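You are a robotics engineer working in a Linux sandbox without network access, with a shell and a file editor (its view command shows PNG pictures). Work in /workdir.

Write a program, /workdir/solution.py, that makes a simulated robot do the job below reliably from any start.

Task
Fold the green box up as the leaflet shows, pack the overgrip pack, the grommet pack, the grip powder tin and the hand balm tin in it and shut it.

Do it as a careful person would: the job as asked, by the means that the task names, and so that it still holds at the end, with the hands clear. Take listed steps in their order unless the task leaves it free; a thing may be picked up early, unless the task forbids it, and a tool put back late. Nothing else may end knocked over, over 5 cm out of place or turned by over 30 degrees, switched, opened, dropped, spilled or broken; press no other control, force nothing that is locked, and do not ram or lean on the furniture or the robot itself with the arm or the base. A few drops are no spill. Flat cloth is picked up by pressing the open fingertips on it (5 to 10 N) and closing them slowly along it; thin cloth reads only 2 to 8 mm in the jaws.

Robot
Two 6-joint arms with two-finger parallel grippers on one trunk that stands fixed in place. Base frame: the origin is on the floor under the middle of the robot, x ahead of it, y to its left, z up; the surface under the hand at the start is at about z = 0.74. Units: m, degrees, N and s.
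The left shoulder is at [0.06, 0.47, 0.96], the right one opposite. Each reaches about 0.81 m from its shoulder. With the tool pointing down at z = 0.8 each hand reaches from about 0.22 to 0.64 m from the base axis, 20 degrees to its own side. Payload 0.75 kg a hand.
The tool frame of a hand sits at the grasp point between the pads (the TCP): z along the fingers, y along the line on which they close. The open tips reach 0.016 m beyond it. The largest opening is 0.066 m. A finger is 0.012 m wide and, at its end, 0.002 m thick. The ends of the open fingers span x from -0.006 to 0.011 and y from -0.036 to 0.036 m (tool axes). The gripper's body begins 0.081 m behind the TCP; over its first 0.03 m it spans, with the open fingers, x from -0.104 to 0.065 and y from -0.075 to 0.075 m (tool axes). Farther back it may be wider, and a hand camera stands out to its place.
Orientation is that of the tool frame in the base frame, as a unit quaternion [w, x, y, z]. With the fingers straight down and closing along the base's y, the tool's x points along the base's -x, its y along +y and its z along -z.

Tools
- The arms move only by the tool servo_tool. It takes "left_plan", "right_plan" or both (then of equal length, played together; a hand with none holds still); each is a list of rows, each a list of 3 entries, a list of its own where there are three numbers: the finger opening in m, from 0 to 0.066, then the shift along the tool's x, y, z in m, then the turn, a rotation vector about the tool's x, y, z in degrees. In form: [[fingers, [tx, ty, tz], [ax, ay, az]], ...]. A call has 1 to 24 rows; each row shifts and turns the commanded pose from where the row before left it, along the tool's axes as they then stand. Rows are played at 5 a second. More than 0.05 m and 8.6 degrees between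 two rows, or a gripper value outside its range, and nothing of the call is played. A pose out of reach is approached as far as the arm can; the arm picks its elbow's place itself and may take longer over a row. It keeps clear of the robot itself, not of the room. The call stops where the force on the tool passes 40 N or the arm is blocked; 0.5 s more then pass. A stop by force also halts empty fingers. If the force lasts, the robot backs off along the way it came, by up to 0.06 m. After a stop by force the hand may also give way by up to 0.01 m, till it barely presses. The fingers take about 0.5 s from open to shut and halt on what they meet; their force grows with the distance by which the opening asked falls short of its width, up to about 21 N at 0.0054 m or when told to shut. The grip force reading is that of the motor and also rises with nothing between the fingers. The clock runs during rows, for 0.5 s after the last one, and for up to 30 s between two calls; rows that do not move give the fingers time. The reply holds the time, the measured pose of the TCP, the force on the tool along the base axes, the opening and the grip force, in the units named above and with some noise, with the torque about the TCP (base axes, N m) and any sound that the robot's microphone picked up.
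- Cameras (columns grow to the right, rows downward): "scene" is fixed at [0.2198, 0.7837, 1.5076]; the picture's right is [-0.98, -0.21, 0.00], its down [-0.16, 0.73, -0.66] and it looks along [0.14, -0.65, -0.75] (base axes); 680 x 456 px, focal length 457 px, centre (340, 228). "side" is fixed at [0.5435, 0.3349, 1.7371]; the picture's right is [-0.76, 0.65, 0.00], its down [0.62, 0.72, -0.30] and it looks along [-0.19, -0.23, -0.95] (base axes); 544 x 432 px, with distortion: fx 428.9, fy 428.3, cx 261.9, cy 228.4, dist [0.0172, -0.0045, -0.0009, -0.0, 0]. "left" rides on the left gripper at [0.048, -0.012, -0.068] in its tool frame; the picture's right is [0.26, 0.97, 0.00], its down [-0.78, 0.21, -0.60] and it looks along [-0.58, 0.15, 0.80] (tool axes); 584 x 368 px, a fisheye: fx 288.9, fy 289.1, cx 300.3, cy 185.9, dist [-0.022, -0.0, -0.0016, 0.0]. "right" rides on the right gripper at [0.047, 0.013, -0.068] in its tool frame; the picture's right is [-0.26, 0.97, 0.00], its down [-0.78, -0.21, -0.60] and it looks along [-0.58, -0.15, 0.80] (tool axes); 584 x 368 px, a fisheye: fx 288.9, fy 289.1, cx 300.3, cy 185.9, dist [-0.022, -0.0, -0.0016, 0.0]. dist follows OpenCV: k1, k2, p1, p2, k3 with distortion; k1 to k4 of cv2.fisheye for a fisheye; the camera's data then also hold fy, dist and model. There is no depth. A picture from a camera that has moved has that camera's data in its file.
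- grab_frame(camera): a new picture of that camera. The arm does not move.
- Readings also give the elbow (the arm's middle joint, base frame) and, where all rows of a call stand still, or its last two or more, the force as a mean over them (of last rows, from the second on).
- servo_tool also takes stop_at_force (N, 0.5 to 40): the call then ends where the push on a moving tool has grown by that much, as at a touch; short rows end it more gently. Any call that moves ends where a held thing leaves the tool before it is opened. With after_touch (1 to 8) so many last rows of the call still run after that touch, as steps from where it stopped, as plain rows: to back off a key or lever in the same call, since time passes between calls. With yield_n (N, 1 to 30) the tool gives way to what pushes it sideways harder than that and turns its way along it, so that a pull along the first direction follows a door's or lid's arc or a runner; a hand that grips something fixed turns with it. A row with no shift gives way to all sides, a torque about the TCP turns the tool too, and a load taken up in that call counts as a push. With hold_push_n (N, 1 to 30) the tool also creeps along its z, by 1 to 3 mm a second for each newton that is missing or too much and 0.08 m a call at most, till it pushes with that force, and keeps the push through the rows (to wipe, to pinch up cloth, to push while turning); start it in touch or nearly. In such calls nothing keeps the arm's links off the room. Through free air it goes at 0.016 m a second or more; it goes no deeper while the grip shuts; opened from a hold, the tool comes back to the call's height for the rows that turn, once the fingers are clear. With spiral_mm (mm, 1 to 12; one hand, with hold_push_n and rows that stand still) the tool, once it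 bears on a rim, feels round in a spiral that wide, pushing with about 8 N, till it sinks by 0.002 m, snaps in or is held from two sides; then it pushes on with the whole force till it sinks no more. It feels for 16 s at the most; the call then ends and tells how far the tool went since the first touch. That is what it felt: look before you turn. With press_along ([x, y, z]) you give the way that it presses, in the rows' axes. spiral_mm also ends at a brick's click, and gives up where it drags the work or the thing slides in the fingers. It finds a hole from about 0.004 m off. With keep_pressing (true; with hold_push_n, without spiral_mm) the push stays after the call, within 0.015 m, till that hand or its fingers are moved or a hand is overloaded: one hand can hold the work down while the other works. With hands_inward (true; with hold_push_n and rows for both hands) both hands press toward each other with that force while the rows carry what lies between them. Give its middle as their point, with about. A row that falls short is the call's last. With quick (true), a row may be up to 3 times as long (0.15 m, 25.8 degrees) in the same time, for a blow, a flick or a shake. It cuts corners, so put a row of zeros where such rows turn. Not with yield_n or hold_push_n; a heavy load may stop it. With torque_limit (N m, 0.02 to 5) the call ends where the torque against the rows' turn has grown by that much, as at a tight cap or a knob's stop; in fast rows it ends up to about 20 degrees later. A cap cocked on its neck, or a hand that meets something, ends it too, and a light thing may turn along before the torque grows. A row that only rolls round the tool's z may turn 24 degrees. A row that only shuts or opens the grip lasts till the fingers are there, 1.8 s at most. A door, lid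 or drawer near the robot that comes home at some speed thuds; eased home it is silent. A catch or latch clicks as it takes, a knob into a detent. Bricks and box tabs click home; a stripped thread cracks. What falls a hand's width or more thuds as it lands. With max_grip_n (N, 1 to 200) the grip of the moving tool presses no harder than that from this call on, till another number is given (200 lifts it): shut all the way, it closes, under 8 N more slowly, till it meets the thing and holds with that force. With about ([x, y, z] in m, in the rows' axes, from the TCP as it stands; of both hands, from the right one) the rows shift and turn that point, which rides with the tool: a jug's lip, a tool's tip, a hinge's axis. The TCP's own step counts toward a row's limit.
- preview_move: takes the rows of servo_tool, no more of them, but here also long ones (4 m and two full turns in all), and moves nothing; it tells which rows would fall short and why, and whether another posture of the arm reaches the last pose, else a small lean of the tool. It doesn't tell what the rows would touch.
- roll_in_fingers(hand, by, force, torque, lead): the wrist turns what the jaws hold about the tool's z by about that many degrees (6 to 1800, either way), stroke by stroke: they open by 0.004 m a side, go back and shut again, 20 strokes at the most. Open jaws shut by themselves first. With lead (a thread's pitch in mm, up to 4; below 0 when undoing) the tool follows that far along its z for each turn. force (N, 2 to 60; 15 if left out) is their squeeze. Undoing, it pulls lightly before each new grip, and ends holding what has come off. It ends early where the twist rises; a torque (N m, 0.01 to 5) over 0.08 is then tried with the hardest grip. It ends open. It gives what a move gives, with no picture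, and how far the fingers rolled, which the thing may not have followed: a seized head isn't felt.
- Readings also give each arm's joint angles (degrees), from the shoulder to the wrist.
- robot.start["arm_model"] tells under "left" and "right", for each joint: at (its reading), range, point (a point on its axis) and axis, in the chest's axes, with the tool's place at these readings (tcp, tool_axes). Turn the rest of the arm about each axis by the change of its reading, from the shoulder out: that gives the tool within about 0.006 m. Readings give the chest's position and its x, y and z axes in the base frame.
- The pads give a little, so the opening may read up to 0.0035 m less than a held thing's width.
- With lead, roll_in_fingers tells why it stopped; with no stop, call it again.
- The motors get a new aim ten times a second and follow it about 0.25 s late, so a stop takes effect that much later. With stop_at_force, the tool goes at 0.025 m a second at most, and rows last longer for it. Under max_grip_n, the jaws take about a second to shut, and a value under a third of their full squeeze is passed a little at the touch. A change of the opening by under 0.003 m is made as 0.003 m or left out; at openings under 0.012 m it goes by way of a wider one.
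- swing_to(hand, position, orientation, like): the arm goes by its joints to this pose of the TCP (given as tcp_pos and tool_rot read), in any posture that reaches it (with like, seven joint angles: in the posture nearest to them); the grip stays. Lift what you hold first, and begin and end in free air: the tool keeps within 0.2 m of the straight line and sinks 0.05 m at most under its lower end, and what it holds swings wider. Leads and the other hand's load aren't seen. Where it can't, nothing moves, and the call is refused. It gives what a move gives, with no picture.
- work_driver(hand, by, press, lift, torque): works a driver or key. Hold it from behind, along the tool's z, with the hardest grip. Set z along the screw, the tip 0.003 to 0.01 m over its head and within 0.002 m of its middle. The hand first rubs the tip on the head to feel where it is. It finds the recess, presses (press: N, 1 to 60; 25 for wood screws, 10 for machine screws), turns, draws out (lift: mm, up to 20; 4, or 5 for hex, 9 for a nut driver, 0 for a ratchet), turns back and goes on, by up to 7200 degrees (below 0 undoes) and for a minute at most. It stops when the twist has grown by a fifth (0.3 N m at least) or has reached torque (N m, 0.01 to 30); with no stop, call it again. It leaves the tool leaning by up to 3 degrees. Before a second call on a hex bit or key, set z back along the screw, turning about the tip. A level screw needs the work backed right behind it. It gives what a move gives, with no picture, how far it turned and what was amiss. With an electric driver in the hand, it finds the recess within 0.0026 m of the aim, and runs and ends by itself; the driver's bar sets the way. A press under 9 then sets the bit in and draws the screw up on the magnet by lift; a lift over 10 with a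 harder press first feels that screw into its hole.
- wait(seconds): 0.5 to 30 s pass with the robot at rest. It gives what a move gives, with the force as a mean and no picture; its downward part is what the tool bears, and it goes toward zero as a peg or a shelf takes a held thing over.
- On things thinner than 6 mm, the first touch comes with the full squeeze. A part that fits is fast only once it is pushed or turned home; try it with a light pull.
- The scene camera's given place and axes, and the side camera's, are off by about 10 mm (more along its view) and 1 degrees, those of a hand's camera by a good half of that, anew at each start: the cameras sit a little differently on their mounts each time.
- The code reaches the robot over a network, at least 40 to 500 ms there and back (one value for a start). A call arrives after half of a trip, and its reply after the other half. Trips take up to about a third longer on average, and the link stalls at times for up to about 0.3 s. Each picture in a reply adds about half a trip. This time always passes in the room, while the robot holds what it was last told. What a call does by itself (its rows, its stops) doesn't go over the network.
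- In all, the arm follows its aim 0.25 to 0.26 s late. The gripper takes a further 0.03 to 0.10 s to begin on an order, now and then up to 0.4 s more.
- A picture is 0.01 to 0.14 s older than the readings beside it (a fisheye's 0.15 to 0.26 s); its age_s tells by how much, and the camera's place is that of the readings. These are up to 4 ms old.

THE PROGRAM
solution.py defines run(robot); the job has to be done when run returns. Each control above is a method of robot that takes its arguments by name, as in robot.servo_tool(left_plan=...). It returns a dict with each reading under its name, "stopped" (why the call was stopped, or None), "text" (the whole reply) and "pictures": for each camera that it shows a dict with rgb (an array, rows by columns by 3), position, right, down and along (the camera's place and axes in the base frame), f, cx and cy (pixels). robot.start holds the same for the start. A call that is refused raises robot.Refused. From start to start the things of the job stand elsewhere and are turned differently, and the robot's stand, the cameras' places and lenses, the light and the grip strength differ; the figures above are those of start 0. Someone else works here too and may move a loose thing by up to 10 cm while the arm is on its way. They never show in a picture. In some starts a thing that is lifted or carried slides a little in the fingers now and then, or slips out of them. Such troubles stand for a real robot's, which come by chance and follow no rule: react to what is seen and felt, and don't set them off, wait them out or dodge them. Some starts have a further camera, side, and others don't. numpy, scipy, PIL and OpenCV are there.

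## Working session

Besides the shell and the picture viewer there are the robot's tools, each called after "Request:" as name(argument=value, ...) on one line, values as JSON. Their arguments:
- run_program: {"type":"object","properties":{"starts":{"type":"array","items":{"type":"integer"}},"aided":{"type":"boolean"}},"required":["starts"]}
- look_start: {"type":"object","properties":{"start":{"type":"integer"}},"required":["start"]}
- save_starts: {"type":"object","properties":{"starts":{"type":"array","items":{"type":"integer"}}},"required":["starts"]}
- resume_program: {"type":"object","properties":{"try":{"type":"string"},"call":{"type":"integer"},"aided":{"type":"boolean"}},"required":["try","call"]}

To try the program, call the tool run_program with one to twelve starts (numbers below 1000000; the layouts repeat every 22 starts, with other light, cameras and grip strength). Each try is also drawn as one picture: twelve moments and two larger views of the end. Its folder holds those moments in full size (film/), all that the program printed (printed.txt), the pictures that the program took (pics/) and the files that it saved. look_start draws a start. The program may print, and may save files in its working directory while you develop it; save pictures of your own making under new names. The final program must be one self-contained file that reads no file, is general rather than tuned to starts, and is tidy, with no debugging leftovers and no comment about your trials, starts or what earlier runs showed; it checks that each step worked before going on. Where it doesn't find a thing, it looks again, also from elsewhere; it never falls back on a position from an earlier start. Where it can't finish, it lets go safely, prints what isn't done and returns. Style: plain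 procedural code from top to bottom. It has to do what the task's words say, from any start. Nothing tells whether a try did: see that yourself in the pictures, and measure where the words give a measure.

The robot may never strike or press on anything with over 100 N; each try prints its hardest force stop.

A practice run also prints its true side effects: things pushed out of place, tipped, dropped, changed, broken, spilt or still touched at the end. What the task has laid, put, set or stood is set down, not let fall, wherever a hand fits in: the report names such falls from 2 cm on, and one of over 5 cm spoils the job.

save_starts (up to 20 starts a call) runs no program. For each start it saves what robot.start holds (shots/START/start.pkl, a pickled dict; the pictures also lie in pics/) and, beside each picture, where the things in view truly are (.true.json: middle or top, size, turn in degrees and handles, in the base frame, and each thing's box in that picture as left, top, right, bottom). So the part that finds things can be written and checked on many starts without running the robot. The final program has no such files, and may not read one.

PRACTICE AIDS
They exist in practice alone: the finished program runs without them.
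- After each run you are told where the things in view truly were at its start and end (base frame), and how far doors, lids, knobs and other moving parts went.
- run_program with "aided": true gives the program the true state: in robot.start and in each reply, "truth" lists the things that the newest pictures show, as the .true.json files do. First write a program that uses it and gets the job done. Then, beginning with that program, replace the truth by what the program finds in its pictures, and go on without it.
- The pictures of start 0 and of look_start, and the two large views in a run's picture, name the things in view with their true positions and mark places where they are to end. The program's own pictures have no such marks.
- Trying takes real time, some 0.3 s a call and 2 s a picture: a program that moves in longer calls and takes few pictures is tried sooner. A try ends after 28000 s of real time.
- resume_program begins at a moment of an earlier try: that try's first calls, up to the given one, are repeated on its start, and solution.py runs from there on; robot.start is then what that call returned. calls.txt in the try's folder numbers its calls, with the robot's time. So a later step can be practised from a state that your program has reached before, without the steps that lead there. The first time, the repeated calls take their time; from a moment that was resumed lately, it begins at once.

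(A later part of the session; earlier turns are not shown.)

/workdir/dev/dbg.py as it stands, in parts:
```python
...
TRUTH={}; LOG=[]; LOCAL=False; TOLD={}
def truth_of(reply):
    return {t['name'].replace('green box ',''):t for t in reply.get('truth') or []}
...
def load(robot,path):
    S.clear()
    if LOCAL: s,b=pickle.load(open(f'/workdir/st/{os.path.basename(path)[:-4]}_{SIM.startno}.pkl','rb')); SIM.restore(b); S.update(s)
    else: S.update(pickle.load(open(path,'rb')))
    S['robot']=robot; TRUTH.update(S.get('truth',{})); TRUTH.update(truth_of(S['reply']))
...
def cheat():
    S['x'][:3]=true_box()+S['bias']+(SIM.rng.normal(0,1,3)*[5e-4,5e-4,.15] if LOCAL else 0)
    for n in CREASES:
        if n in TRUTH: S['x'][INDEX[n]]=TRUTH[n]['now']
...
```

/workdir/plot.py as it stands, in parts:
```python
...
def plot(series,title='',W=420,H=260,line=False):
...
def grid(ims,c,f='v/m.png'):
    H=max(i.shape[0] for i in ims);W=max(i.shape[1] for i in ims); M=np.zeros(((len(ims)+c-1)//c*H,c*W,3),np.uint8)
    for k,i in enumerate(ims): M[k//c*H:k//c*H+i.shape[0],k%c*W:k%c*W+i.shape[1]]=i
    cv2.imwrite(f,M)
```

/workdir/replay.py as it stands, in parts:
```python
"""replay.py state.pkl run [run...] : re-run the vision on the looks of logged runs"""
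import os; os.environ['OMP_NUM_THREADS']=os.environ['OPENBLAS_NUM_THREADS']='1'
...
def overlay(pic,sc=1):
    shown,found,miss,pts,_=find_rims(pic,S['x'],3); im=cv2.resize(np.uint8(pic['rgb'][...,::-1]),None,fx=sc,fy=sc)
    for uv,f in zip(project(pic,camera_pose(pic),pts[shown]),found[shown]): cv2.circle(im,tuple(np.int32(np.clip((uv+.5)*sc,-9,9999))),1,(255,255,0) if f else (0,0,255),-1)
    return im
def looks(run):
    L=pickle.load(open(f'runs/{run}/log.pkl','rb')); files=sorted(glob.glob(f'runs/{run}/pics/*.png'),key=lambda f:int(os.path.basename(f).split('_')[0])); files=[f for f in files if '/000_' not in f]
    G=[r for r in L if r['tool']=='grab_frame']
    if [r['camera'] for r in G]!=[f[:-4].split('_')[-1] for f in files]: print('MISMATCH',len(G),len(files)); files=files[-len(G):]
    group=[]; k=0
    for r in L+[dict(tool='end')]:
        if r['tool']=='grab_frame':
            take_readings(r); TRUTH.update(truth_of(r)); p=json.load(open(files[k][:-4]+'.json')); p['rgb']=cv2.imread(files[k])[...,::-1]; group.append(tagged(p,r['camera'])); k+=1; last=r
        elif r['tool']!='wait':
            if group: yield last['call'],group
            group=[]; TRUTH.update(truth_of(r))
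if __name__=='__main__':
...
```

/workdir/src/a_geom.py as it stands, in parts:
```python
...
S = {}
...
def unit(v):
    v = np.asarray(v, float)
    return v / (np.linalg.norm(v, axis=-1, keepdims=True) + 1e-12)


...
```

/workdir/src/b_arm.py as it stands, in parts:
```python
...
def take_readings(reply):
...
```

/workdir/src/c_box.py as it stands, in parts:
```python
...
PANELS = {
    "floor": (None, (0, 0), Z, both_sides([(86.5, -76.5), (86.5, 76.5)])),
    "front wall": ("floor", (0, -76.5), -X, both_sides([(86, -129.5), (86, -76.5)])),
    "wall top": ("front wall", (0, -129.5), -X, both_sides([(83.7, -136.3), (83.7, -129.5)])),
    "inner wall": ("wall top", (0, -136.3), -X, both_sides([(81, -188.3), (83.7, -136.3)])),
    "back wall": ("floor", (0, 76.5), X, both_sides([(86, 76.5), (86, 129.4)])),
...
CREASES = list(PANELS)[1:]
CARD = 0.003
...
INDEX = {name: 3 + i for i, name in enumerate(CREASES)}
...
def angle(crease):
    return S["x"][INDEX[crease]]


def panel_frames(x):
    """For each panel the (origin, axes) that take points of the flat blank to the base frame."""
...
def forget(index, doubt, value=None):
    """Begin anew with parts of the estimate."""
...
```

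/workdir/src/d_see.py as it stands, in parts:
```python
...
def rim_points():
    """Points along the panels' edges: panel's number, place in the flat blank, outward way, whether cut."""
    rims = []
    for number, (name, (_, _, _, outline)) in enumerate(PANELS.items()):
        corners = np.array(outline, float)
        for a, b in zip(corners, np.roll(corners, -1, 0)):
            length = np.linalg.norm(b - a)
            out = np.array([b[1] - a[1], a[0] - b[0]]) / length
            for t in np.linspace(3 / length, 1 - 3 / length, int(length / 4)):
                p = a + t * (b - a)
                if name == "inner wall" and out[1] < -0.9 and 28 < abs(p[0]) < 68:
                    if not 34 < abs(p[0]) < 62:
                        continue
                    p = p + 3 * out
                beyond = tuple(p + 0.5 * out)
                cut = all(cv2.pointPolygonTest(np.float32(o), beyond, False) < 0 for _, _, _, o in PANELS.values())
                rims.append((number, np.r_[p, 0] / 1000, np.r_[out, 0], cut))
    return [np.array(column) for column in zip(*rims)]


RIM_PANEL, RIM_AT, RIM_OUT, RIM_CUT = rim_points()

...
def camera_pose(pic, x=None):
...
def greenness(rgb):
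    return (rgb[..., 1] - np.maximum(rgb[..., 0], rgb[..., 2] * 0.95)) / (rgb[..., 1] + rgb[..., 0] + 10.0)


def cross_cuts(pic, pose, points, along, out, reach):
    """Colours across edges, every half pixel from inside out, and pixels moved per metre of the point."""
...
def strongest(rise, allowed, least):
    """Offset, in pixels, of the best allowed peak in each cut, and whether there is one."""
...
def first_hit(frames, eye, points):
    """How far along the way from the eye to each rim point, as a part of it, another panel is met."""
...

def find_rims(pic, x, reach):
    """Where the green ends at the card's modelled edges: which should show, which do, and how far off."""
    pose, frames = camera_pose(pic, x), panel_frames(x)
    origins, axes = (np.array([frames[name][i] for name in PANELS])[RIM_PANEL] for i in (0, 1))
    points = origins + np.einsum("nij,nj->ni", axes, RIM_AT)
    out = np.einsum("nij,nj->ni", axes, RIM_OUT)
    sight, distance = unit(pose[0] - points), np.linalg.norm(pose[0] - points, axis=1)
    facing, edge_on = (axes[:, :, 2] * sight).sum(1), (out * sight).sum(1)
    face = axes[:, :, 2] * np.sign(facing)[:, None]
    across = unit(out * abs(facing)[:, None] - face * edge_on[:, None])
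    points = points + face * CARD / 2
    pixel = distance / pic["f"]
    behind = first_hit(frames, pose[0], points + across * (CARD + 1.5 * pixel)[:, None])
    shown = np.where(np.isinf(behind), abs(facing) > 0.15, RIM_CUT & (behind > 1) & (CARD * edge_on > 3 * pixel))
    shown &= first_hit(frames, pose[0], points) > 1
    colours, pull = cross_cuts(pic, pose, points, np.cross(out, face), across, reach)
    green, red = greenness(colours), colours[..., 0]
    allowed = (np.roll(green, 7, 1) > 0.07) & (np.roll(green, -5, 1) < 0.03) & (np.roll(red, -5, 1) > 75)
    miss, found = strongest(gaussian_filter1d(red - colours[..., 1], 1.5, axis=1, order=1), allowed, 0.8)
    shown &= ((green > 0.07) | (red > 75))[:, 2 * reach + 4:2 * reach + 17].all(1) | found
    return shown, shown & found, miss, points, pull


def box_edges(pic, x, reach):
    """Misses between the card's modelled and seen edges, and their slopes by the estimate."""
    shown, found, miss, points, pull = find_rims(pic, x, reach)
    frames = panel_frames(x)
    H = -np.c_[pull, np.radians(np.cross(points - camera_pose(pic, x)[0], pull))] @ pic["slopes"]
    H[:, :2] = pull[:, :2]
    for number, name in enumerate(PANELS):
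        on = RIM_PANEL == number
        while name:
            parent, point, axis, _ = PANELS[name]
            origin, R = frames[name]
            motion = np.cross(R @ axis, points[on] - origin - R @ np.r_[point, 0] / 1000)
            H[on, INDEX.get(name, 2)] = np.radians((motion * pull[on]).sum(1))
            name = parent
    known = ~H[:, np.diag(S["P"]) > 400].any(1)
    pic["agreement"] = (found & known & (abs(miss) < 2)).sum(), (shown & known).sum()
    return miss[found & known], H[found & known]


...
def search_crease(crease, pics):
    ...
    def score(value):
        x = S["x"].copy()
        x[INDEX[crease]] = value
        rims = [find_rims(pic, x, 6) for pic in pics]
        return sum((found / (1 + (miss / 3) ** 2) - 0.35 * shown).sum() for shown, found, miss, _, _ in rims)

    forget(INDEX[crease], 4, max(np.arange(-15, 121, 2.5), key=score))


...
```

```bash
cd /workdir && cat off.py plot.py && ls runs/036_start0 runs/036_start0/pics | head -60 && ls runs | tail -20
```

```text
import glob,json,types,time
for f in sorted(glob.glob('/workdir/src/*.py'))+['/workdir/dev/dbg.py']: exec(compile(open(f).read(),f,'exec'))
from plot import *
def readpic(f):
    p=json.load(open(f[:-4]+'.json')); p['rgb']=cv2.imread(f)[...,::-1].copy(); h=p['name']=f[:-4].split('_')[-1]
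    if h in HANDS:
        cp,cR=given_pose(p); mp,mR=S[h]['mount']; R=cR@mR.T; S[h]['q']=inverse(h,cp-R@mp,R)
    return tagged(p,h)
import cv2,numpy as np
COL=[(255,0,0),(0,0,255),(0,160,0),(0,0,0),(200,0,200),(0,160,200)]
def plot(series,title='',W=420,H=260,line=False):
    im=np.full((H,W,3),255,np.uint8); xs=np.concatenate([np.ravel(s[0]) for s in series]); ys=np.concatenate([np.ravel(s[1]) for s in series])
    x0,x1,y0,y1=xs.min(),xs.max()+1e-9,ys.min(),ys.max()+1e-9
    f=lambda x,y:(int(40+(x-x0)/(x1-x0)*(W-50)),int(H-20-(y-y0)/(y1-y0)*(H-40)))
    for t in np.linspace(0,1,5):
        x=x0+t*(x1-x0);y=y0+t*(y1-y0); cv2.line(im,f(x,y0),f(x,y1),(225,)*3); cv2.line(im,f(x0,y),f(x1,y),(225,)*3)
        cv2.putText(im,'%.3g'%x,(f(x,y0)[0]-20,H-5),0,0.35,0); cv2.putText(im,'%.3g'%y,(0,f(x0,y)[1]),0,0.35,0)
    for s,c in zip(series,COL*9):
        pts=[f(x,y) for x,y in zip(*s)]
        for p in pts: cv2.circle(im,p,2,c,-1)
        if line and pts: cv2.polylines(im,[np.array(pts)],False,c)
    cv2.putText(im,title,(50,13),0,0.45,0); return im
def grid(ims,c,f='v/m.png'):
    H=max(i.shape[0] for i in ims);W=max(i.shape[1] for i in ims); M=np.zeros(((len(ims)+c-1)//c*H,c*W,3),np.uint8)
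    for k,i in enumerate(ims): M[k//c*H:k//c*H+i.shape[0],k%c*W:k%c*W+i.shape[1]]=i
    cv2.imwrite(f,M)
runs/036_start0:
A.pkl
cal.pkl
calls.txt
ears.pkl
film
film.png
inner.pkl
log.pkl
pics
printed.txt
sides.pkl
solution.py

runs/036_start0/pics:
000_left.json
000_left.png
000_right.json
000_right.png
000_scene.json
000_scene.png
000_side.json
000_side.png
007_left.json
007_left.png
011_left.json
011_left.png
015_left.json
015_left.png
018_left.json
018_left.png
022_left.json
022_left.png
027_right.json
027_right.png
031_right.json
031_right.png
035_right.json
035_right.png
038_right.json
038_right.png
042_right.json
042_right.png
057_scene.json
057_scene.png
058_side.json
058_side.png
059_left.json
059_left.png
068_scene.json
068_scene.png
069_side.json
069_side.png
070_left.json
070_left.png
080_scene.json
080_scene.png
081_side.json
081_side.png
082_left.json
034_start0
034_start2
035_start0
035_start2
036_start0
036_start1
036_start6
037_start0
038_start0
039_start0
040_start0
041_start0
042_start0
043_start0
044_start0
045_start0
046_start0
047_start0
048_start0
049_start0
```

```bash
cd /workdir && python - <<'E'
import re
s=open('replay.py').read()
s=s.replace("take_readings(r); TRUTH.update(truth_of(r)); p=","TRUTH.update(truth_of(r)); p=")
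s=s.replace("""        elif r['tool']!='wait':
            if group: yield last['call'],group
            group=[]; TRUTH.update(truth_of(r))""","""        else:
            if group and r['tool']!='wait': yield last['call'],group; group=[]
            if r['tool']!='end': TRUTH.update(truth_of(r)); take_readings(r)""")
open('replay.py','w').write(s)
E
python replay.py runs/036_start0/cal.pkl 036_start0 2>&1 | tail -50
```

```text
47 moved -11,7,-1 err 0.9,0.3,-0.2 336/344 312/315 83/84 RS=19(20) 1.5s
56 moved -5,3,0 err 1.9,-1.3,-0.5 345/364 232/234 120/123  0.3s
66 moved -2,1,-0 err 2.0,-0.4,0.4 312/327 300/301 74/75 RS=40(40) 1.5s
  search -3,-2,-1
81 moved 53,-42,20 err 1.7,1.7,0.4 331/334 241/241 77/81 RS=76(76) 1.9s
92 moved 3,-4,1 err 1.1,1.4,-0.3 301/303 243/244 79/81 LS=19(19) 1.5s
102 moved -2,-1,0 err 2.4,1.1,-0.3 298/303 240/241 77/79 LS=38(39) 1.5s
116 moved -4,-1,0 err 2.3,1.7,-0.4 244/252 238/241 53/58 LS=80(81) 1.6s
129 moved -3,-5,0 err 1.5,0.7,0.2 263/271 251/253 115/123 LBE=57(57) 1.5s
142 moved 1,1,1 err 1.2,1.7,-0.3 334/334 196/197 81/96 RFE=58(58) 1.5s
155 moved -3,0,-1 err 2.3,2.0,0.1 306/307 252/255 148/164 LFE=56(57) LBE=60(57) 1.5s
168 moved 2,-7,-0 err 1.1,1.1,-0.4 245/249 232/233 129/143 RBE=57(56) 1.6s
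180 moved 1,5,0 err 1.8,1.1,-0.3 281/283 238/238 56/61 I=9(10) 1.5s
191 moved -2,-1,0 err 0.8,1.8,-0.4 279/280 242/242 56/62 T=-0(2) I=26(24) 1.5s
```

```bash
cd /workdir && (ONE=1 python replay.py runs/036_start0/cal.pkl 036_start0 2>&1 | tail -50 > v/a.txt & python replay.py runs/036_start1/cal.pkl 036_start1 2>&1 | tail -50; wait; echo ONE; cat v/a.txt; echo S6;  python replay.py runs/036_start6/cal.pkl 036_start6 2>&1 | tail -50)
```

```text
46 moved -5,0,1 err 1.6,0.3,-0.1 260/280 330/333 74/75 RS=15(15) 1.5s
57 moved -6,2,1 err 1.7,-0.1,-0.3 255/270 332/335 78/81 RS=34(33) 1.5s
  search -16,12,4
72 moved 24,164,-14 err 2.8,-1.8,0.2 191/198 216/217 92/103 RS=81(82) 2.0s
83 moved -2,-0,-0 err 3.5,-0.7,0.0 185/189 264/265 79/81  0.3s
94 moved 8,-0,1 err 2.9,-1.0,0.1 163/168 258/259 80/82 LS=14(15) 1.5s
105 moved -3,-0,-0 err 3.2,-1.1,0.0 163/167 255/257 79/81 LS=21(22) 1.5s
115 moved 6,-1,1 err 2.2,-0.8,-0.1 157/161 265/267 79/81  0.3s
129 moved -3,-0,-1 err 3.0,-0.9,0.3 139/158 211/221 98/139 LS=118(81) 1.5s
142 moved -4,-3,1 err 1.4,-0.3,-0.2 197/215 351/358 167/235 LS=118(79) LBE=6(55) 2.7s
ONE
47 moved -11,7,-1 err 0.9,-0.0,-0.2 337/346 83/84 RS=19(20) 1.0s
56 moved -5,3,0 err 2.0,-1.7,-0.6 344/361 120/123  0.2s
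66 moved -2,2,-0 err 2.2,-0.7,0.4 310/325 75/76 RS=41(40) 1.0s
  search -3,-1,-1
81 moved 53,-41,20 err 1.7,1.4,0.3 331/335 76/80 RS=76(76) 1.2s
92 moved 3,-3,1 err 1.1,1.1,-0.3 302/304 79/81 LS=19(19) 1.0s
102 moved -2,-1,0 err 2.4,0.9,-0.3 298/303 77/79 LS=38(39) 1.1s
116 moved -4,-1,0 err 2.3,1.5,-0.5 259/270 54/59 LS=78(81) 1.1s
129 moved -3,-5,0 err 1.6,0.4,0.2 264/272 115/123 LBE=57(57) 1.0s
142 moved 1,2,1 err 1.2,1.4,-0.4 334/334 81/96 RFE=58(58) 1.0s
155 moved -3,1,-1 err 2.8,1.6,0.1 335/337 149/172 LFE=55(57) 1.0s
168 moved 1,-7,-0 err 1.2,0.8,-0.4 246/250 127/142 LFE=54(57) RBE=57(56) 1.0s
180 moved 1,5,0 err 1.8,0.7,-0.3 281/283 55/61 I=9(10) 1.0s
191 moved -2,-1,0 err 1.0,1.4,-0.5 279/280 57/63 T=-0(2) I=26(24) 1.0s
S6
46 moved -3,0,0 err -0.5,0.3,0.2 228/234 217/226 78/80 RS=18(19) 1.6s
56 moved -4,-0,-0 err 0.5,0.0,0.0 218/232 213/225 81/82 RS=30(31) 1.5s
  search -6,-1,-2
71 moved 26,-1,-17 err 0.8,0.5,-0.0 286/289 237/244 65/83 RS=81(82) 2.0s
82 moved 10,-2,1 err -0.2,0.5,0.1 209/212 274/277 74/75 LS=15(15) 1.5s
93 moved 6,-1,-0 err -0.2,0.4,0.3 195/199 263/266 77/78 LS=29(30) 1.5s
107 moved -1,-2,-1 err -1.1,1.1,0.9 235/254 249/266 90/132 LS=111(81) 1.6s
120 moved -1,-4,0 err -0.5,0.7,0.5 227/257 249/254 86/153 LS=91(78) LBE=2(55) 2.8s
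```

```bash
cd /workdir && (ONE=1 python replay.py runs/036_start0/sides.pkl 039_start0 040_start0 045_start0 046_start0 049_start0 2>&1 | tail -50 > v/a.txt & python replay.py runs/036_start0/sides.pkl 039_start0 040_start0 045_start0 046_start0 049_start0 2>&1 | tail -50; wait; echo ONE; cat v/a.txt)
```

```text
137 moved -28,2,-1 err 2.6,1.3,0.1 256/271 224/226 70/78 LS=84(88) LFE=-6(-13) LBE=20(-13) RFE=-0(-3) RBE=-0(-3) 2.8s
151 moved -2,1,-0 err 2.4,1.3,-0.3 288/293 251/254 124/136 LFE=59(59) LBE=-15(-13) RFE=-0(-3) RBE=-0(-3) 2.7s
164 moved -4,-2,-1 err 2.9,1.4,0.1 329/336 245/246 96/111 LS=76(75) LFE=83(84) RFE=-0(-3) RBE=-0(-3) 2.7s
177 moved 1,-0,-0 err 2.4,1.2,0.3 324/329 241/241 85/93 RFE=57(57) RBE=-0(-3) 1.5s
190 moved -0,-1,1 err 2.9,0.8,-0.0 320/325 257/257 73/84 RS=69(70) RFE=82(83) RBE=-0(-3) 2.8s
MISMATCH 39 40
203 moved -6,0,-1 err 1.7,0.3,-0.0 324/330 273/273 85/104 RBE=-0(-3) 0.3s
216 moved -1,1,0 err 2.4,1.3,0.3 316/322 260/261 69/77 RBE=-0(-3) 0.3s
  search 8,-2,3
229 moved 48,6,21 err 2.0,1.2,-0.4 277/283 242/244 111/121 LS=87(86) LBE=20(20) RBE=-0(-3) 3.1s
242 moved -3,-5,0 err 1.8,1.2,-0.3 248/257 258/259 100/146 LBE=22(76) RBE=-0(-3) 1.5s
255 moved -1,-2,-1 err 2.2,1.0,0.3 238/239 248/252 100/108 LBE=120(76) RS=102(79) RBE=0(61) 3.9s
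268 moved -1,-2,-1 err 2.5,1.9,-0.6 267/282 243/243 131/135 LBE=20(76) RS=72(71) RBE=120(85) 3.8s
276 moved 2,-2,1 err 2.2,1.2,-0.6 261/267 273/274 76/95 LBE=39(76) RBE=86(85) 2.6s
284 moved -12,-2,-0 err 1.7,1.9,0.3 265/267 250/250 61/64 LBE=13(76) RS=85(85) 2.7s
295 moved -4,7,-0 err 1.4,1.6,-0.1 290/293 244/245 46/61 I=12(11) LBE=67(76) RFE=88(86) 2.7s
306 moved -3,9,0 err 2.0,0.5,-0.1 288/290 246/246 52/63 I=19(21) LBE=67(75) RBE=89(84) 2.6s
316 moved -3,2,0 err 1.9,1.0,-0.4 295/299 243/243 57/69 T=-0(4) LBE=53(75) RFE=88(85) RBE=91(84) 1.4s
326 moved -3,8,0 err 1.2,1.1,0.2 316/321 237/238 60/68 I=32(31) LBE=14(75) RBE=87(84) 2.8s
336 moved -1,1,1 err 0.9,0.8,-0.5 311/314 232/233 61/65 T=-0(3) LBE=13(75) RBE=88(84) 1.5s
MISMATCH 45 46
  search -10,-2,-1
360 moved -50,-130,-16 err 2.9,-1.7,0.0 276/283 215/219 68/85 F=93(90) T=-0(79) I=88(100) LFE=86(90) LBE=22(75) RFE=84(90) RBE=87(84) 4.3s
370 moved -6,3,-0 err 4.0,-0.5,0.3 268/276 280/288 65/67 T=-0(79) I=91(100) LFE=86(90) LBE=2(75) RFE=80(90) RBE=88(84) RW=18(19) 3.8s
380 moved -6,0,1 err 3.8,-0.5,-0.3 269/280 284/292 64/66 T=-0(79) I=95(100) LFE=85(90) LBE=3(75) RFE=80(90) RBE=88(84) 3.9s
390 moved -7,-0,0 err 4.4,-0.5,0.2 271/279 271/278 63/66 T=-0(79) I=90(100) LFE=85(90) LBE=2(75) RFE=80(90) RBE=88(84) RW=38(40) 3.8s
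406 moved -3,3,-0 err 3.8,-0.3,-0.2 289/294 224/227 72/73 T=0(79) I=93(100) LFE=85(90) LBE=3(75) RFE=79(90) RW=93(92) 5.0s
416 moved -5,0,0 err 3.5,-0.7,-0.2 172/186 238/244 89/101 T=0(79) I=121(100) LFE=84(90) LBE=91(75) RFE=79(90) 4.0s
426 moved -3,1,0 err 2.8,-0.7,-0.2 170/184 249/257 91/103 T=0(79) I=119(100) LFE=83(90) LBE=91(75) RFE=80(90) 4.0s
436 moved -4,1,0 err 3.3,-0.7,-0.2 171/186 249/254 91/103 T=0(79) I=119(100) LFE=83(90) LBE=91(75) LW=10(11) RFE=80(90) 5.2s
446 moved -1,-1,-1 err 3.1,-0.7,-0.4 163/176 244/251 72/76 T=0(79) I=119(100) LFE=82(90) LBE=91(75) LW=28(27) RFE=75(90) 5.0s
462 moved 34,-2,1 err 2.8,0.7,-0.6 260/270 253/256 144/159 T=0(79) I=91(100) LFE=121(90) LBE=97(75) LW=22(20) RFE=79(90) RBE=91(84) 6.1s
472 moved -4,-1,1 err 3.1,0.3,-0.6 147/157 254/257 87/99 T=0(79) I=103(100) LFE=75(90) LBE=103(75) LW=38(37) RFE=79(90) RBE=57(84) 7.3s
488 moved -10,3,1 err 3.2,0.3,-0.6 263/278 256/256 153/174 T=0(79) I=95(100) LFE=79(90) LBE=52(75) LW=127(95) RFE=92(90) RBE=120(84) 6.3s
498 moved -3,-0,1 err 1.9,-0.6,-0.8 213/226 256/260 63/64 T=0(79) I=95(100) Fl=16(16) LFE=79(90) LBE=3(75) LW=121(95) RS=92(89) RBE=32(84) 6.4s
508 moved -2,-1,1 err 2.2,0.3,-0.8 202/212 247/252 63/64 T=0(79) I=95(100) Fl=35(35) LFE=79(90) LBE=3(75) LW=121(95) RS=92(89) RBE=24(84) 6.2s
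518 moved -2,-0,-0 err 3.2,0.9,0.4 190/192 226/234 37/41 T=0(79) I=92(100) Fl=61(62) LFE=79(90) LBE=6(75) LW=121(95) RBE=110(84) 6.2s
MISMATCH 30 31
535 moved -2,-2,1 err 2.9,1.1,-0.4 240/244 219/220 119/171 237/242 208/208 119/168 T=0(79) I=114(100) LFE=79(90) LBE=95(93) LW=122(95) RBE=119(84) 12.4s
547 moved -3,-1,0 err 3.0,0.1,-0.6 117/121 121/121 146/153 T=0(79) I=121(100) LFE=115(90) LW=126(95) RBE=85(84) 5.0s
558 moved -8,1,1 err 4.0,-0.1,-0.7 232/241 229/230 99/139 T=0(79) I=98(100) LFE=80(90) LW=121(95) 3.9s
570 moved -4,0,1 err 3.6,-0.4,-0.6 116/118 142/142 150/154 T=0(79) I=94(100) LFE=78(90) LBE=85(93) LW=126(95) 2.7s
581 moved -4,0,1 err 3.9,-1.0,-0.6 220/231 159/172 89/104 F=95(90) T=0(79) I=86(100) Fl=59(62) LFE=74(90) LBE=4(93) LW=121(95) 3.9s
593 moved -4,0,1 err 3.7,0.7,-0.6 129/137 100/110 144/152 T=0(79) I=33(100) LFE=105(90) LBE=5(93) LW=126(95) 4.9s
605 moved -4,-2,1 err 3.7,0.4,-0.6 133/138 141/150 139/146 T=0(79) I=91(100) LFE=78(90) LBE=6(93) LW=126(95) 5.0s
624 moved -6,-0,-0 err 4.1,3.0,0.4 255/260 164/168 56/59 T=0(79) I=88(100) LFE=78(90) LBE=4(93) LW=121(95) 5.0s
643 moved -5,-12,1 err 3.9,-0.1,0.2 133/135 117/117 209/229 F=99(90) T=0(79) I=93(100) LFE=74(90) LBE=93(93) LW=93(95) RFE=87(90) RBE=93(84) 5.0s
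MISMATCH 22 23
637 moved -1,6,-3 err 4.6,0.5,-0.3 43/143 43/141 23/167 138/205 F=123(90) T=0(79) I=-13(100) Lid=65(55) LS=77(89) LFE=83(90) RS=86(89) RFE=81(90) RBE=95(90) 6.3s
666 moved -7,-5,3 err 10.4,-21.4,0.3 2/36 83/126 35/170 4/37 97/141 38/181 F=118(90) T=0(79) I=10(100) B=57(88) Lid=95(94) Fl=80(85) LS=83(90) LFE=83(90) RS=85(90) RFE=115(90) RBE=95(90) 16.6s
ONE
137 moved -29,3,-1 err 3.3,0.5,0.0 260/270 58/79 LS=79(88) LFE=22(-13) LBE=12(-13) RFE=-0(-3) RBE=-0(-3) 1.7s
151 moved -2,1,-0 err 2.0,0.9,-0.4 313/320 119/130 LFE=59(59) LBE=3(-13) RFE=-0(-3) RBE=-0(-3) 1.8s
164 moved -4,-2,-1 err 3.0,1.5,0.1 381/401 80/109 LS=91(75) LFE=1(84) LBE=2(-13) RFE=-0(-3) RBE=-0(-3) 2.6s
177 moved 1,-1,-0 err 2.4,0.9,0.2 308/312 86/94 LS=92(75) LFE=2(84) LBE=2(-13) RFE=57(57) RBE=-0(-3) 3.5s
190 moved -0,-1,1 err 2.8,0.5,-0.1 300/304 73/84 LS=75(75) LFE=2(83) LBE=2(-13) RS=69(70) RFE=82(83) RBE=-0(-3) 4.3s
MISMATCH 39 40
203 moved -6,1,-1 err 1.6,0.1,-0.1 327/333 86/104 LFE=88(88) LBE=-13(-13) RBE=-0(-3) 1.9s
216 moved -1,1,0 err 2.3,1.1,0.3 318/325 68/76 RBE=-0(-3) 0.2s
  search 8,6,3
229 moved 48,6,21 err 2.0,0.6,-0.5 288/292 137/157 LS=101(86) LBE=2(20) RBE=-0(-3) 1.9s
242 moved -3,-5,0 err 5.0,1.6,-0.0 245/253 123/213 LS=105(85) LBE=-6(76) RBE=-0(-3) 1.8s
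255 moved -4,-3,-1 err 1.5,0.1,0.1 303/309 90/158 LS=118(85) LBE=2(76) RS=118(79) RBE=1(61) 3.8s
268 moved -0,-1,-1 err 2.5,1.6,-0.7 272/287 101/143 LS=96(85) LBE=0(76) RS=71(71) RBE=122(85) 3.3s
276 moved 3,-2,1 err 2.0,0.9,-0.7 264/271 76/95 LBE=12(76) RBE=86(85) 1.7s
284 moved -12,-2,-0 err 1.6,1.7,0.2 317/322 63/66 LBE=8(76) RS=85(85) 1.8s
295 moved -4,7,-0 err 3.4,0.8,-0.0 334/338 52/69 I=9(11) LBE=8(76) 1.8s
306 moved -5,10,0 err 2.4,0.1,-0.1 294/298 52/67 I=19(21) LBE=11(75) RBE=89(84) 1.8s
316 moved -3,3,0 err 2.5,0.4,-0.3 339/346 52/67 T=0(4) LBE=11(75) RBE=92(84) 1.0s
326 moved -3,9,0 err 1.1,0.6,0.1 280/286 54/66 I=32(31) LBE=18(75) RBE=88(84) 2.6s
336 moved -1,1,1 err 0.7,0.3,-0.6 283/288 63/66 T=0(3) LBE=15(75) RBE=88(84) 1.0s
MISMATCH 45 46
  search -10,-1,-1
360 moved -50,-129,-16 err 2.8,-2.2,-0.0 323/328 68/87 F=92(90) T=0(79) I=92(100) LS=86(89) LFE=87(90) LBE=3(75) RFE=84(90) RBE=87(84) 2.7s
370 moved -6,3,0 err 3.3,-0.7,0.2 268/277 65/67 T=0(79) I=95(100) LS=83(89) LFE=87(90) LBE=3(75) RFE=84(90) RBE=89(84) RW=18(19) 2.6s
380 moved -5,1,1 err 3.2,-0.8,-0.4 226/232 64/75 T=0(79) I=89(100) LS=83(89) LFE=87(90) LBE=12(75) RFE=84(90) RBE=91(84) 1.0s
390 moved -6,-0,0 err 4.0,-0.9,0.1 248/255 65/73 T=0(79) I=93(100) LS=83(89) LFE=87(90) LBE=12(75) RFE=84(90) RBE=94(84) RW=39(40) 2.7s
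406 moved -3,3,-0 err 3.3,-0.7,-0.3 263/266 71/73 T=0(79) I=105(100) LS=83(89) LFE=87(90) LBE=12(75) RFE=83(90) RBE=92(84) RW=93(92) 3.5s
416 moved -4,1,0 err 3.1,-1.4,-0.3 170/181 90/102 F=93(90) T=0(79) I=107(100) LFE=87(90) LBE=92(75) RFE=83(90) RBE=-15(84) 1.8s
426 moved -3,1,0 err 2.4,-1.3,-0.3 168/179 90/102 F=93(90) T=0(79) I=110(100) LFE=87(90) LBE=92(75) RFE=83(90) RBE=-15(84) 1.8s
436 moved -3,1,0 err 2.4,-1.5,-0.4 173/182 96/103 T=0(79) I=115(100) LFE=87(90) LBE=112(75) LW=11(11) RFE=83(90) RBE=-15(84) 3.4s
446 moved -0,-1,-1 err 2.6,-1.2,-0.6 165/178 74/82 F=92(90) T=0(79) I=120(100) LFE=87(90) LBE=94(75) LW=29(27) RFE=83(90) RBE=-15(84) 3.4s
462 moved 34,-2,2 err 2.5,0.3,-0.7 265/274 143/170 T=0(79) I=90(100) LFE=87(90) LBE=2(75) LW=21(20) RFE=85(90) RBE=120(84) 3.4s
472 moved -3,-0,1 err 5.7,0.2,-0.2 163/177 48/52 T=0(79) I=115(100) LS=97(89) LFE=87(90) LBE=-1(75) LW=37(37) RFE=85(90) RBE=2(84) 3.5s
488 moved -13,3,0 err 3.5,-0.4,-0.4 261/282 183/247 T=0(79) I=105(100) LS=119(89) LFE=87(90) LBE=-0(75) LW=96(95) RFE=85(90) RBE=110(84) 4.3s
498 moved -3,0,0 err 1.8,-1.3,-0.8 215/224 64/65 F=93(90) T=0(79) I=107(100) Fl=15(16) LS=98(89) LFE=87(90) LBE=1(75) LW=97(95) RFE=85(90) RBE=8(84) 3.5s
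508 moved -2,-1,1 err 2.3,-0.4,-0.8 204/213 64/65 T=0(79) I=121(100) Fl=34(35) LS=99(89) LFE=87(90) LBE=1(75) LW=100(95) RFE=85(90) RBE=10(84) 4.3s
518 moved -2,0,-0 err 2.7,0.4,0.2 177/181 36/40 T=0(79) I=91(100) Fl=62(62) LS=86(89) LFE=86(90) LBE=2(75) LW=105(95) RFE=85(90) RBE=120(84) 4.4s
MISMATCH 30 31
535 moved -2,-1,1 err 2.7,0.2,-0.4 242/248 124/184 239/245 123/192 T=0(79) I=100(100) LFE=87(90) LBE=95(93) LW=94(95) RFE=85(90) RBE=97(84) 6.8s
547 moved -3,-0,0 err 2.3,-0.7,-0.8 120/124 167/169 T=0(79) LS=84(89) LFE=87(90) RFE=85(90) RBE=8(84) 1.0s
558 moved -7,2,1 err 3.9,-0.5,-0.7 239/252 86/133 F=93(90) T=0(79) LS=78(89) LFE=86(90) RFE=85(90) RBE=85(84) 1.0s
570 moved -4,1,1 err 3.4,-1.1,-0.7 132/136 189/192 F=93(90) T=0(79) LS=102(89) LFE=86(90) RFE=85(90) 1.0s
581 moved -3,1,1 err 3.8,-1.9,-0.8 225/232 82/103 F=94(90) T=0(79) I=107(100) LS=88(89) LFE=86(90) RFE=85(90) 1.1s
593 moved -4,1,1 err 3.0,0.1,-0.8 113/118 173/175 F=94(90) T=0(79) I=28(100) LS=85(89) LFE=86(90) RFE=85(90) 1.0s
605 moved -3,-1,1 err 3.4,-0.3,-0.7 120/126 168/174 F=97(90) T=0(79) I=2(100) LS=85(89) LFE=86(90) RFE=85(90) 1.0s
624 moved -5,0,-0 err 2.9,-0.2,0.0 241/244 62/66 F=94(90) T=0(79) I=81(100) LS=80(89) LFE=82(90) RFE=87(90) 1.1s
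643 moved -4,-9,1 err 3.3,-0.4,-0.1 133/139 201/211 F=100(90) T=0(79) I=128(100) LS=90(89) LFE=90(90) LBE=90(93) LW=99(95) RFE=87(90) 2.7s
MISMATCH 22 23
637 moved -0,6,-3 err 6.7,-2.3,2.3 58/233 58/230 137/241 F=117(90) T=0(79) I=-19(100) Lid=48(55) Fl=70(62) LS=77(89) LFE=86(90) LBE=85(93) LW=99(95) RFE=81(90) RBE=84(90) 4.0s
666 moved -9,-2,1 err 15.5,-2.3,0.0 16/54 190/245 34/69 190/245 F=25(90) T=0(79) I=121(100) B=127(88) Lid=51(94) Fl=120(85) LS=79(90) LFE=81(90) LBE=75(91) LW=99(95) RS=100(90) RFE=-5(90) RBE=95(90) 11.7s
```

```bash
cd /workdir && SHOW="(107,)" python replay.py runs/036_start6/cal.pkl 036_start6 2>&1 | tail -2
```

```text
107 moved -1,-2,-1 err -1.1,1.1,0.9 235/254 249/266 90/132 LS=111(81) 1.5s
120 moved -1,-4,0 err -0.5,0.7,0.5 227/257 249/254 86/153 LS=91(78) LBE=2(55) 2.8s
```

View /workdir/v/m.png

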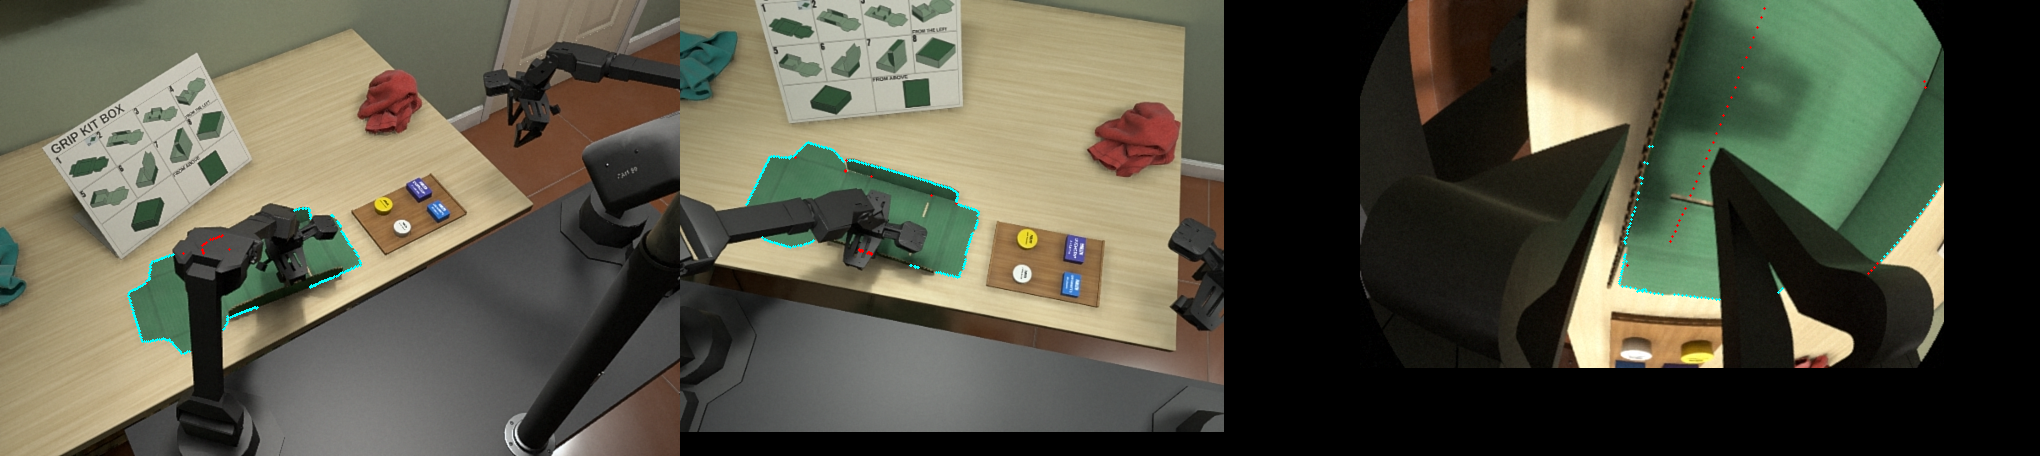

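```bash
cd /workdir && cat > t22.py <<'E'
from replay import *
S.update(pickle.load(open('runs/036_start0/sides.pkl','rb'))); TRUTH.update(S['truth']); ims=[]
for run in ('039_start0','040_start0','045_start0'):
    for call,pics in looks(run):
        if call in (164,242,255,268,360,488): cheat(); ims.append(overlay(pics[-1]))
grid(ims,3)
E
python t22.py
```

```text
MISMATCH 18 19
MISMATCH 39 40
MISMATCH 45 46
```

View /workdir/v/m.png

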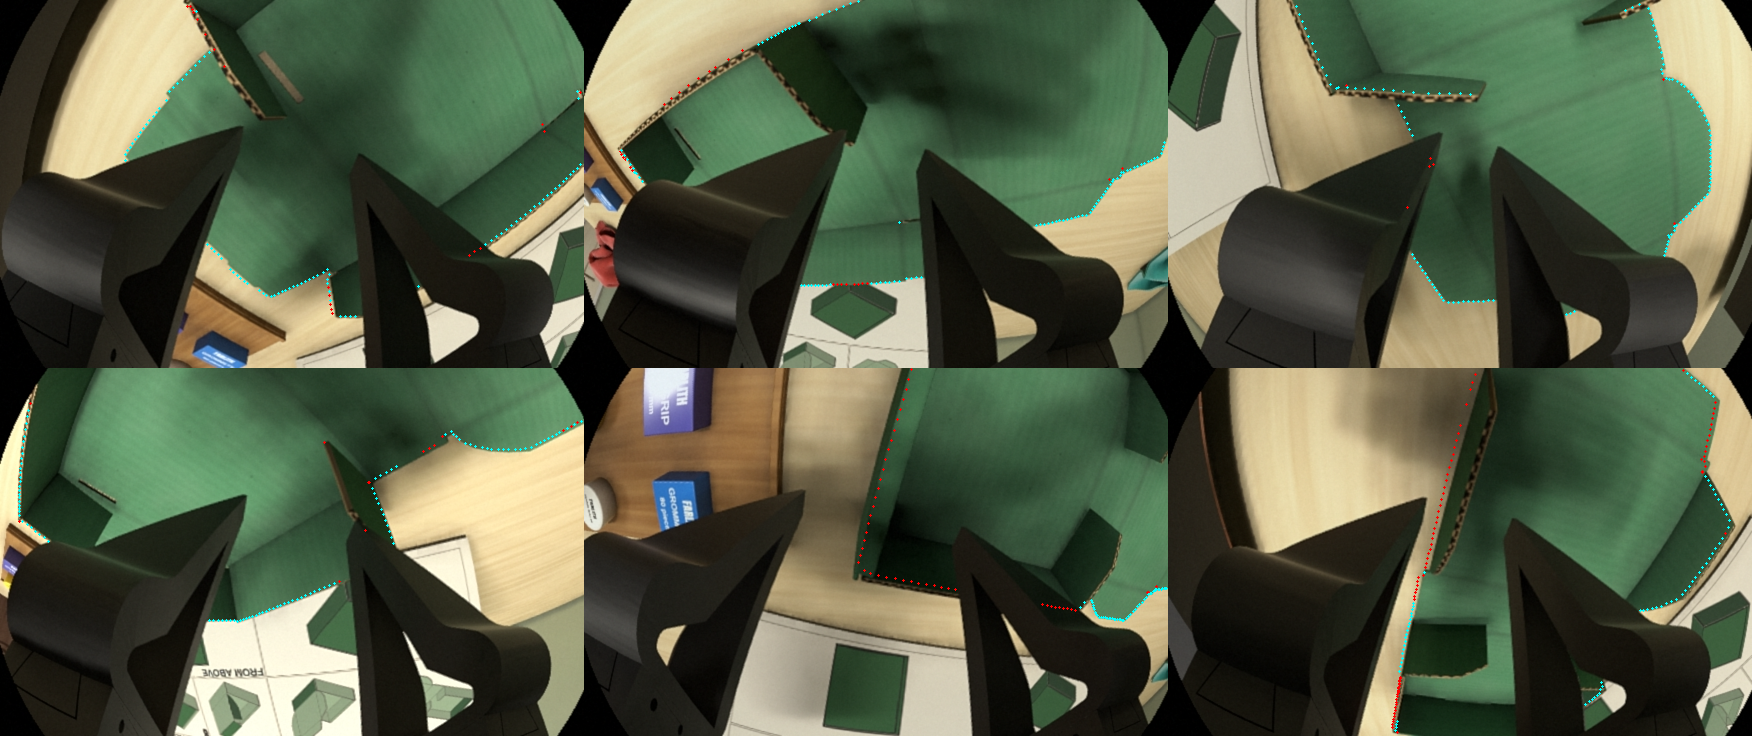

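```bash
cd /workdir && python - <<'E'
s=open('src/d_see.py').read()
a=s.index('def find_rims'); b=s.index('def box_edges')
s=s[:a]+'''def flutes(pic, pose, points, along, across, reach):
    """How strongly the cut flutes of the card's edge show along cuts across it."""
    reds = np.array([cross_cuts(pic, pose, points + along * shift, along, across, reach)[0][..., 0]
                     for shift in np.linspace(-0.004, 0.004, 7)])
    ups, downs = (np.maximum(0, way * np.diff(reds, axis=0)).sum(0) for way in (1, -1))
    return gaussian_filter1d(np.minimum(ups, downs) / (reds.mean(0) + 30), 4, axis=1)


def find_rims(pic, x, reach):
    """The card's modelled edges: which should show, which do (as flutes, or as the green's end), and how far off."""
    pose, frames = camera_pose(pic, x), panel_frames(x)
    origins, axes = (np.array([frames[name][i] for name in PANELS])[RIM_PANEL] for i in (0, 1))
    points = origins + np.einsum("nij,nj->ni", axes, RIM_AT)
    out = np.einsum("nij,nj->ni", axes, RIM_OUT)
    sight, pixel = unit(pose[0] - points), np.linalg.norm(pose[0] - points, axis=1) / pic["f"]
    facing, edge_on = (axes[:, :, 2] * sight).sum(1), (out * sight).sum(1)
    face = axes[:, :, 2] * np.sign(facing)[:, None]
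    along, across = np.cross(out, face), unit(out * abs(facing)[:, None] - face * edge_on[:, None])
    fluted = RIM_FLUTED & (CARD * edge_on > 3 * pixel)
    points = points + face * CARD / 2 * ~fluted[:, None]
    clear = np.isinf(first_hit(frames, pose[0], points + across * (CARD + 1.5 * pixel)[:, None]))
    shown = (fluted | clear & (abs(facing) > 0.15)) & (first_hit(frames, pose[0], points) > 1)
    colours, pull = cross_cuts(pic, pose, points, along, across, reach)
    green, red = greenness(colours), colours[..., 0]
    allowed = (np.roll(green, 7, 1) > 0.07) & (np.roll(green, -5, 1) < 0.03) & (np.roll(red, -5, 1) > 75)
    miss, found = strongest(gaussian_filter1d(red - colours[..., 1], 1.5, axis=1, order=1), allowed, 0.8)
    if fluted.any():
        texture = flutes(pic, pose, points[fluted], along[fluted], across[fluted], reach)
        miss[fluted], found[fluted] = strongest(texture, True, 0.25)
    shown &= ((green > 0.07) | (red > 75))[:, 2 * reach + 4:2 * reach + 17].all(1) | found
    return shown, shown & found, miss, points, pull


'''+s[b:]
s=s.replace("RIM_PANEL, RIM_AT, RIM_OUT, RIM_CUT =","RIM_PANEL, RIM_AT, RIM_OUT, RIM_FLUTED =").replace("np.r_[out, 0], cut))","np.r_[out, 0], cut and abs(out[0]) > 0.75))").replace("outward way, whether cut.","outward way, whether fluted.")
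s=s.replace("""for shown, found, miss, _, _ in rims)

    forget(INDEX[crease], 4, max(np.arange(-15, 121, 2.5), key=score))""","""for shown, found, miss, _, _ in rims)

    best = max(np.arange(-15, 106, 2.5), key=lambda value: score(value) - 0.05 * abs(value - angle(crease)))
    forget(INDEX[crease], 4, best)""")
open('src/d_see.py','w').write(s)
s=open('replay.py').read()
s=s.replace("            d0=true","""            if TRUTH['wall top']['now']>50 and angle('wall top')<50:
                for n in CREASES:
                    if 'front' in n or 'side' in n or n in('wall top','inner wall'): forget(INDEX[n],1,TRUTH[n]['now'])
                ch=[]
            d0=true""").replace(">2.5),",">3.5),")
open('replay.py','w').write(s)
E
(ONE=1 python replay.py runs/036_start0/sides.pkl 039_start0 040_start0 045_start0 2>&1 | cut -d' ' -f1,5- > v/a.txt & ONE=1 python replay.py runs/036_start6/cal.pkl 036_start6 | tail -2;ONE=1 python replay.py runs/036_start1/cal.pkl 036_start1 | tail -2; wait; cat v/a.txt)
```

```text
107 moved -1,-2,-1 err -0.0,0.5,0.9 209/229 84/91 LS=80(81) 1.0s
120 moved -2,-3,0 err 0.0,0.5,0.6 210/243 129/141 LBE=55(55) 1.0s
129 moved -5,-3,-1 err 4.7,1.9,0.4 143/161 98/151 LS=104(81) 1.0s
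142 moved -6,-6,1 err 3.1,3.0,-0.1 188/205 163/238 LS=102(79) LBE=8(55) 1.7s
MISMATCH
126 0.7,1.4,-0.2 241/246 78/83 RS=84(85) 1.0s
137 3.4,0.3,-0.0 263/275 98/105 LFE=-12(-13) LBE=3(-13) 1.9s
151 1.9,0.7,-0.4 312/319 119/137 LFE=59(59) LBE=3(-13) 1.8s
164 2.9,1.5,0.1 301/317 80/107 LS=89(75) LFE=2(84) LBE=2(-13) 2.7s
177 2.4,0.8,0.2 307/314 93/104 LS=92(75) LFE=2(84) LBE=2(-13) RFE=56(57) 3.5s
190 2.8,0.3,-0.1 299/303 78/88 LS=75(75) LFE=2(83) LBE=2(-13) RS=69(70) RFE=82(83) 4.4s
MISMATCH
203 1.6,0.0,-0.1 327/333 85/103 LFE=87(88) LBE=-13(-13) 1.9s
216 2.2,0.9,0.2 318/325 72/80  0.2s

229 1.9,0.6,-0.4 288/292 137/153 LS=100(86) LBE=2(20) 1.9s
242 4.6,1.4,-0.0 273/288 113/210 LS=108(85) LBE=-1(76) 1.7s
255 0.7,-0.1,0.0 231/239 98/116 LS=93(85) LBE=73(76) RS=103(79) RBE=1(61) 3.5s
268 2.5,1.6,-0.7 277/292 125/137 LS=84(85) RS=71(71) RBE=94(85) 2.5s
276 2.1,0.8,-0.7 262/266 90/116 RBE=93(85) 1.0s
284 1.6,1.4,0.1 287/289 78/80 LBE=71(76) RS=85(85) RBE=93(85) 1.8s
295 1.9,1.1,-0.1 297/299 45/64 I=11(11) LBE=70(76) RFE=82(86) RBE=93(85) 1.8s
306 2.4,0.0,-0.1 295/298 52/64 I=19(21) LBE=69(75) RBE=93(84) 1.8s
316 2.3,0.3,-0.4 292/296 56/63 LBE=70(75) RBE=93(84) 1.1s
326 1.0,0.6,0.2 328/332 59/68 I=32(31) LBE=68(75) RBE=88(84) 1.8s
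336 0.8,0.3,-0.6 324/328 63/67 LBE=66(75) RBE=88(84) 0.2s
MISMATCH

360 3.6,-1.0,0.0 308/314 77/93 F=86(90) T=63(79) LS=81(89) LFE=84(90) LBE=66(75) RBE=89(84) 0.4s
370 3.5,-0.9,0.2 262/273 65/67 F=82(90) T=61(79) I=96(100) LS=96(89) LFE=84(90) LBE=2(75) RBE=90(84) RW=18(19) 2.6s
380 3.4,-0.9,-0.4 259/270 64/75 F=82(90) T=59(79) I=95(100) LS=101(89) LFE=84(90) LBE=1(75) RBE=92(84) 1.8s
390 4.2,-1.1,0.1 260/271 68/73 F=83(90) T=56(79) I=95(100) LS=99(89) LFE=84(90) LBE=1(75) RBE=105(84) RW=40(40) 4.1s
406 3.6,-0.8,-0.2 263/269 91/93 F=85(90) T=52(79) I=93(100) LS=96(89) LFE=84(90) LBE=2(75) RBE=95(84) RW=92(92) 3.3s
416 3.6,-1.2,-0.2 184/193 63/77 T=50(79) I=97(100) LS=105(89) LFE=84(90) LBE=2(75) RBE=95(84) 3.4s
426 2.8,-1.2,-0.2 182/191 63/76 T=48(79) LS=105(89) LFE=84(90) LBE=2(75) RBE=95(84) 2.6s
436 2.9,-1.5,0.4 191/210 47/76 F=85(90) T=73(79) LBE=3(75) LW=0(11) RBE=95(84) 0.2s
446 4.0,-1.3,-0.4 195/212 60/70 F=86(90) T=62(79) I=97(100) LS=94(89) LBE=15(75) LW=27(27) RBE=95(84) 2.6s
462 2.3,0.4,-0.8 221/233 211/233 F=82(90) T=61(79) I=96(100) LS=97(89) LBE=1(75) LW=22(20) RBE=95(84) 2.6s
472 3.4,-0.3,-0.7 164/173 60/81 F=87(90) T=59(79) I=95(100) LS=105(89) LBE=2(75) LW=38(37) RBE=95(84) 4.2s
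488 2.9,-0.2,-0.6 234/253 195/235 F=82(90) T=58(79) I=96(100) LS=107(89) LBE=2(75) LW=96(95) RBE=95(84) 3.3s
498 2.2,-1.7,-0.8 205/212 64/65 F=85(90) T=56(79) I=95(100) Fl=15(16) LS=98(89) LBE=1(75) RBE=95(84) 4.1s
508 2.7,-0.8,-0.8 190/199 64/65 F=85(90) T=54(79) I=94(100) Fl=34(35) LS=98(89) LBE=1(75) LW=100(95) RBE=95(84) 3.3s
518 2.9,0.3,0.2 148/153 36/40 F=84(90) T=52(79) I=92(100) Fl=62(62) LS=85(89) LBE=2(75) LW=104(95) RBE=95(84) 3.3s
```

```bash
cd /workdir && cat > t22.py <<'E'
from replay import *
S.update(pickle.load(open('runs/036_start0/sides.pkl','rb'))); TRUTH.update(S['truth']); ims=[]; ps=[]; ts=[]
import replay
f0=replay.flutes
def fl(*a):
    global TX; TX=f0(*a); return TX
replay.flutes=fl
for run in ('039_start0','040_start0'):
    for call,pics in looks(run):
        if call in (164,242,255):
            cheat(); ims.append(overlay(pics[-1])); find_rims(pics[-1],S['x'],12); ts.append(cv2.resize(cv2.applyColorMap(np.uint8(np.clip(TX.T*255,0,255)),cv2.COLORMAP_JET),(584,200),interpolation=0))
            c='right side' if call==255 else 'left side'; vals=np.arange(40,110,2.5); ser=[]
            for p in pics:
                sc=[]
                for v in vals:
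                    x=S['x'].copy(); x[INDEX[c]]=v; sh,fo,mi,_,_=find_rims(p,x,6); sc.append((fo/(1+(mi/3)**2)-.35*sh).sum())
                ser.append((vals,sc-np.mean(sc)))
            ps.append(plot(ser,f'{call} {angle(c):.0f}',584,300,True))
grid(ims+ps+ts,3)
E
python t22.py
```

```text
MISMATCH 18 19
MISMATCH 39 40
```

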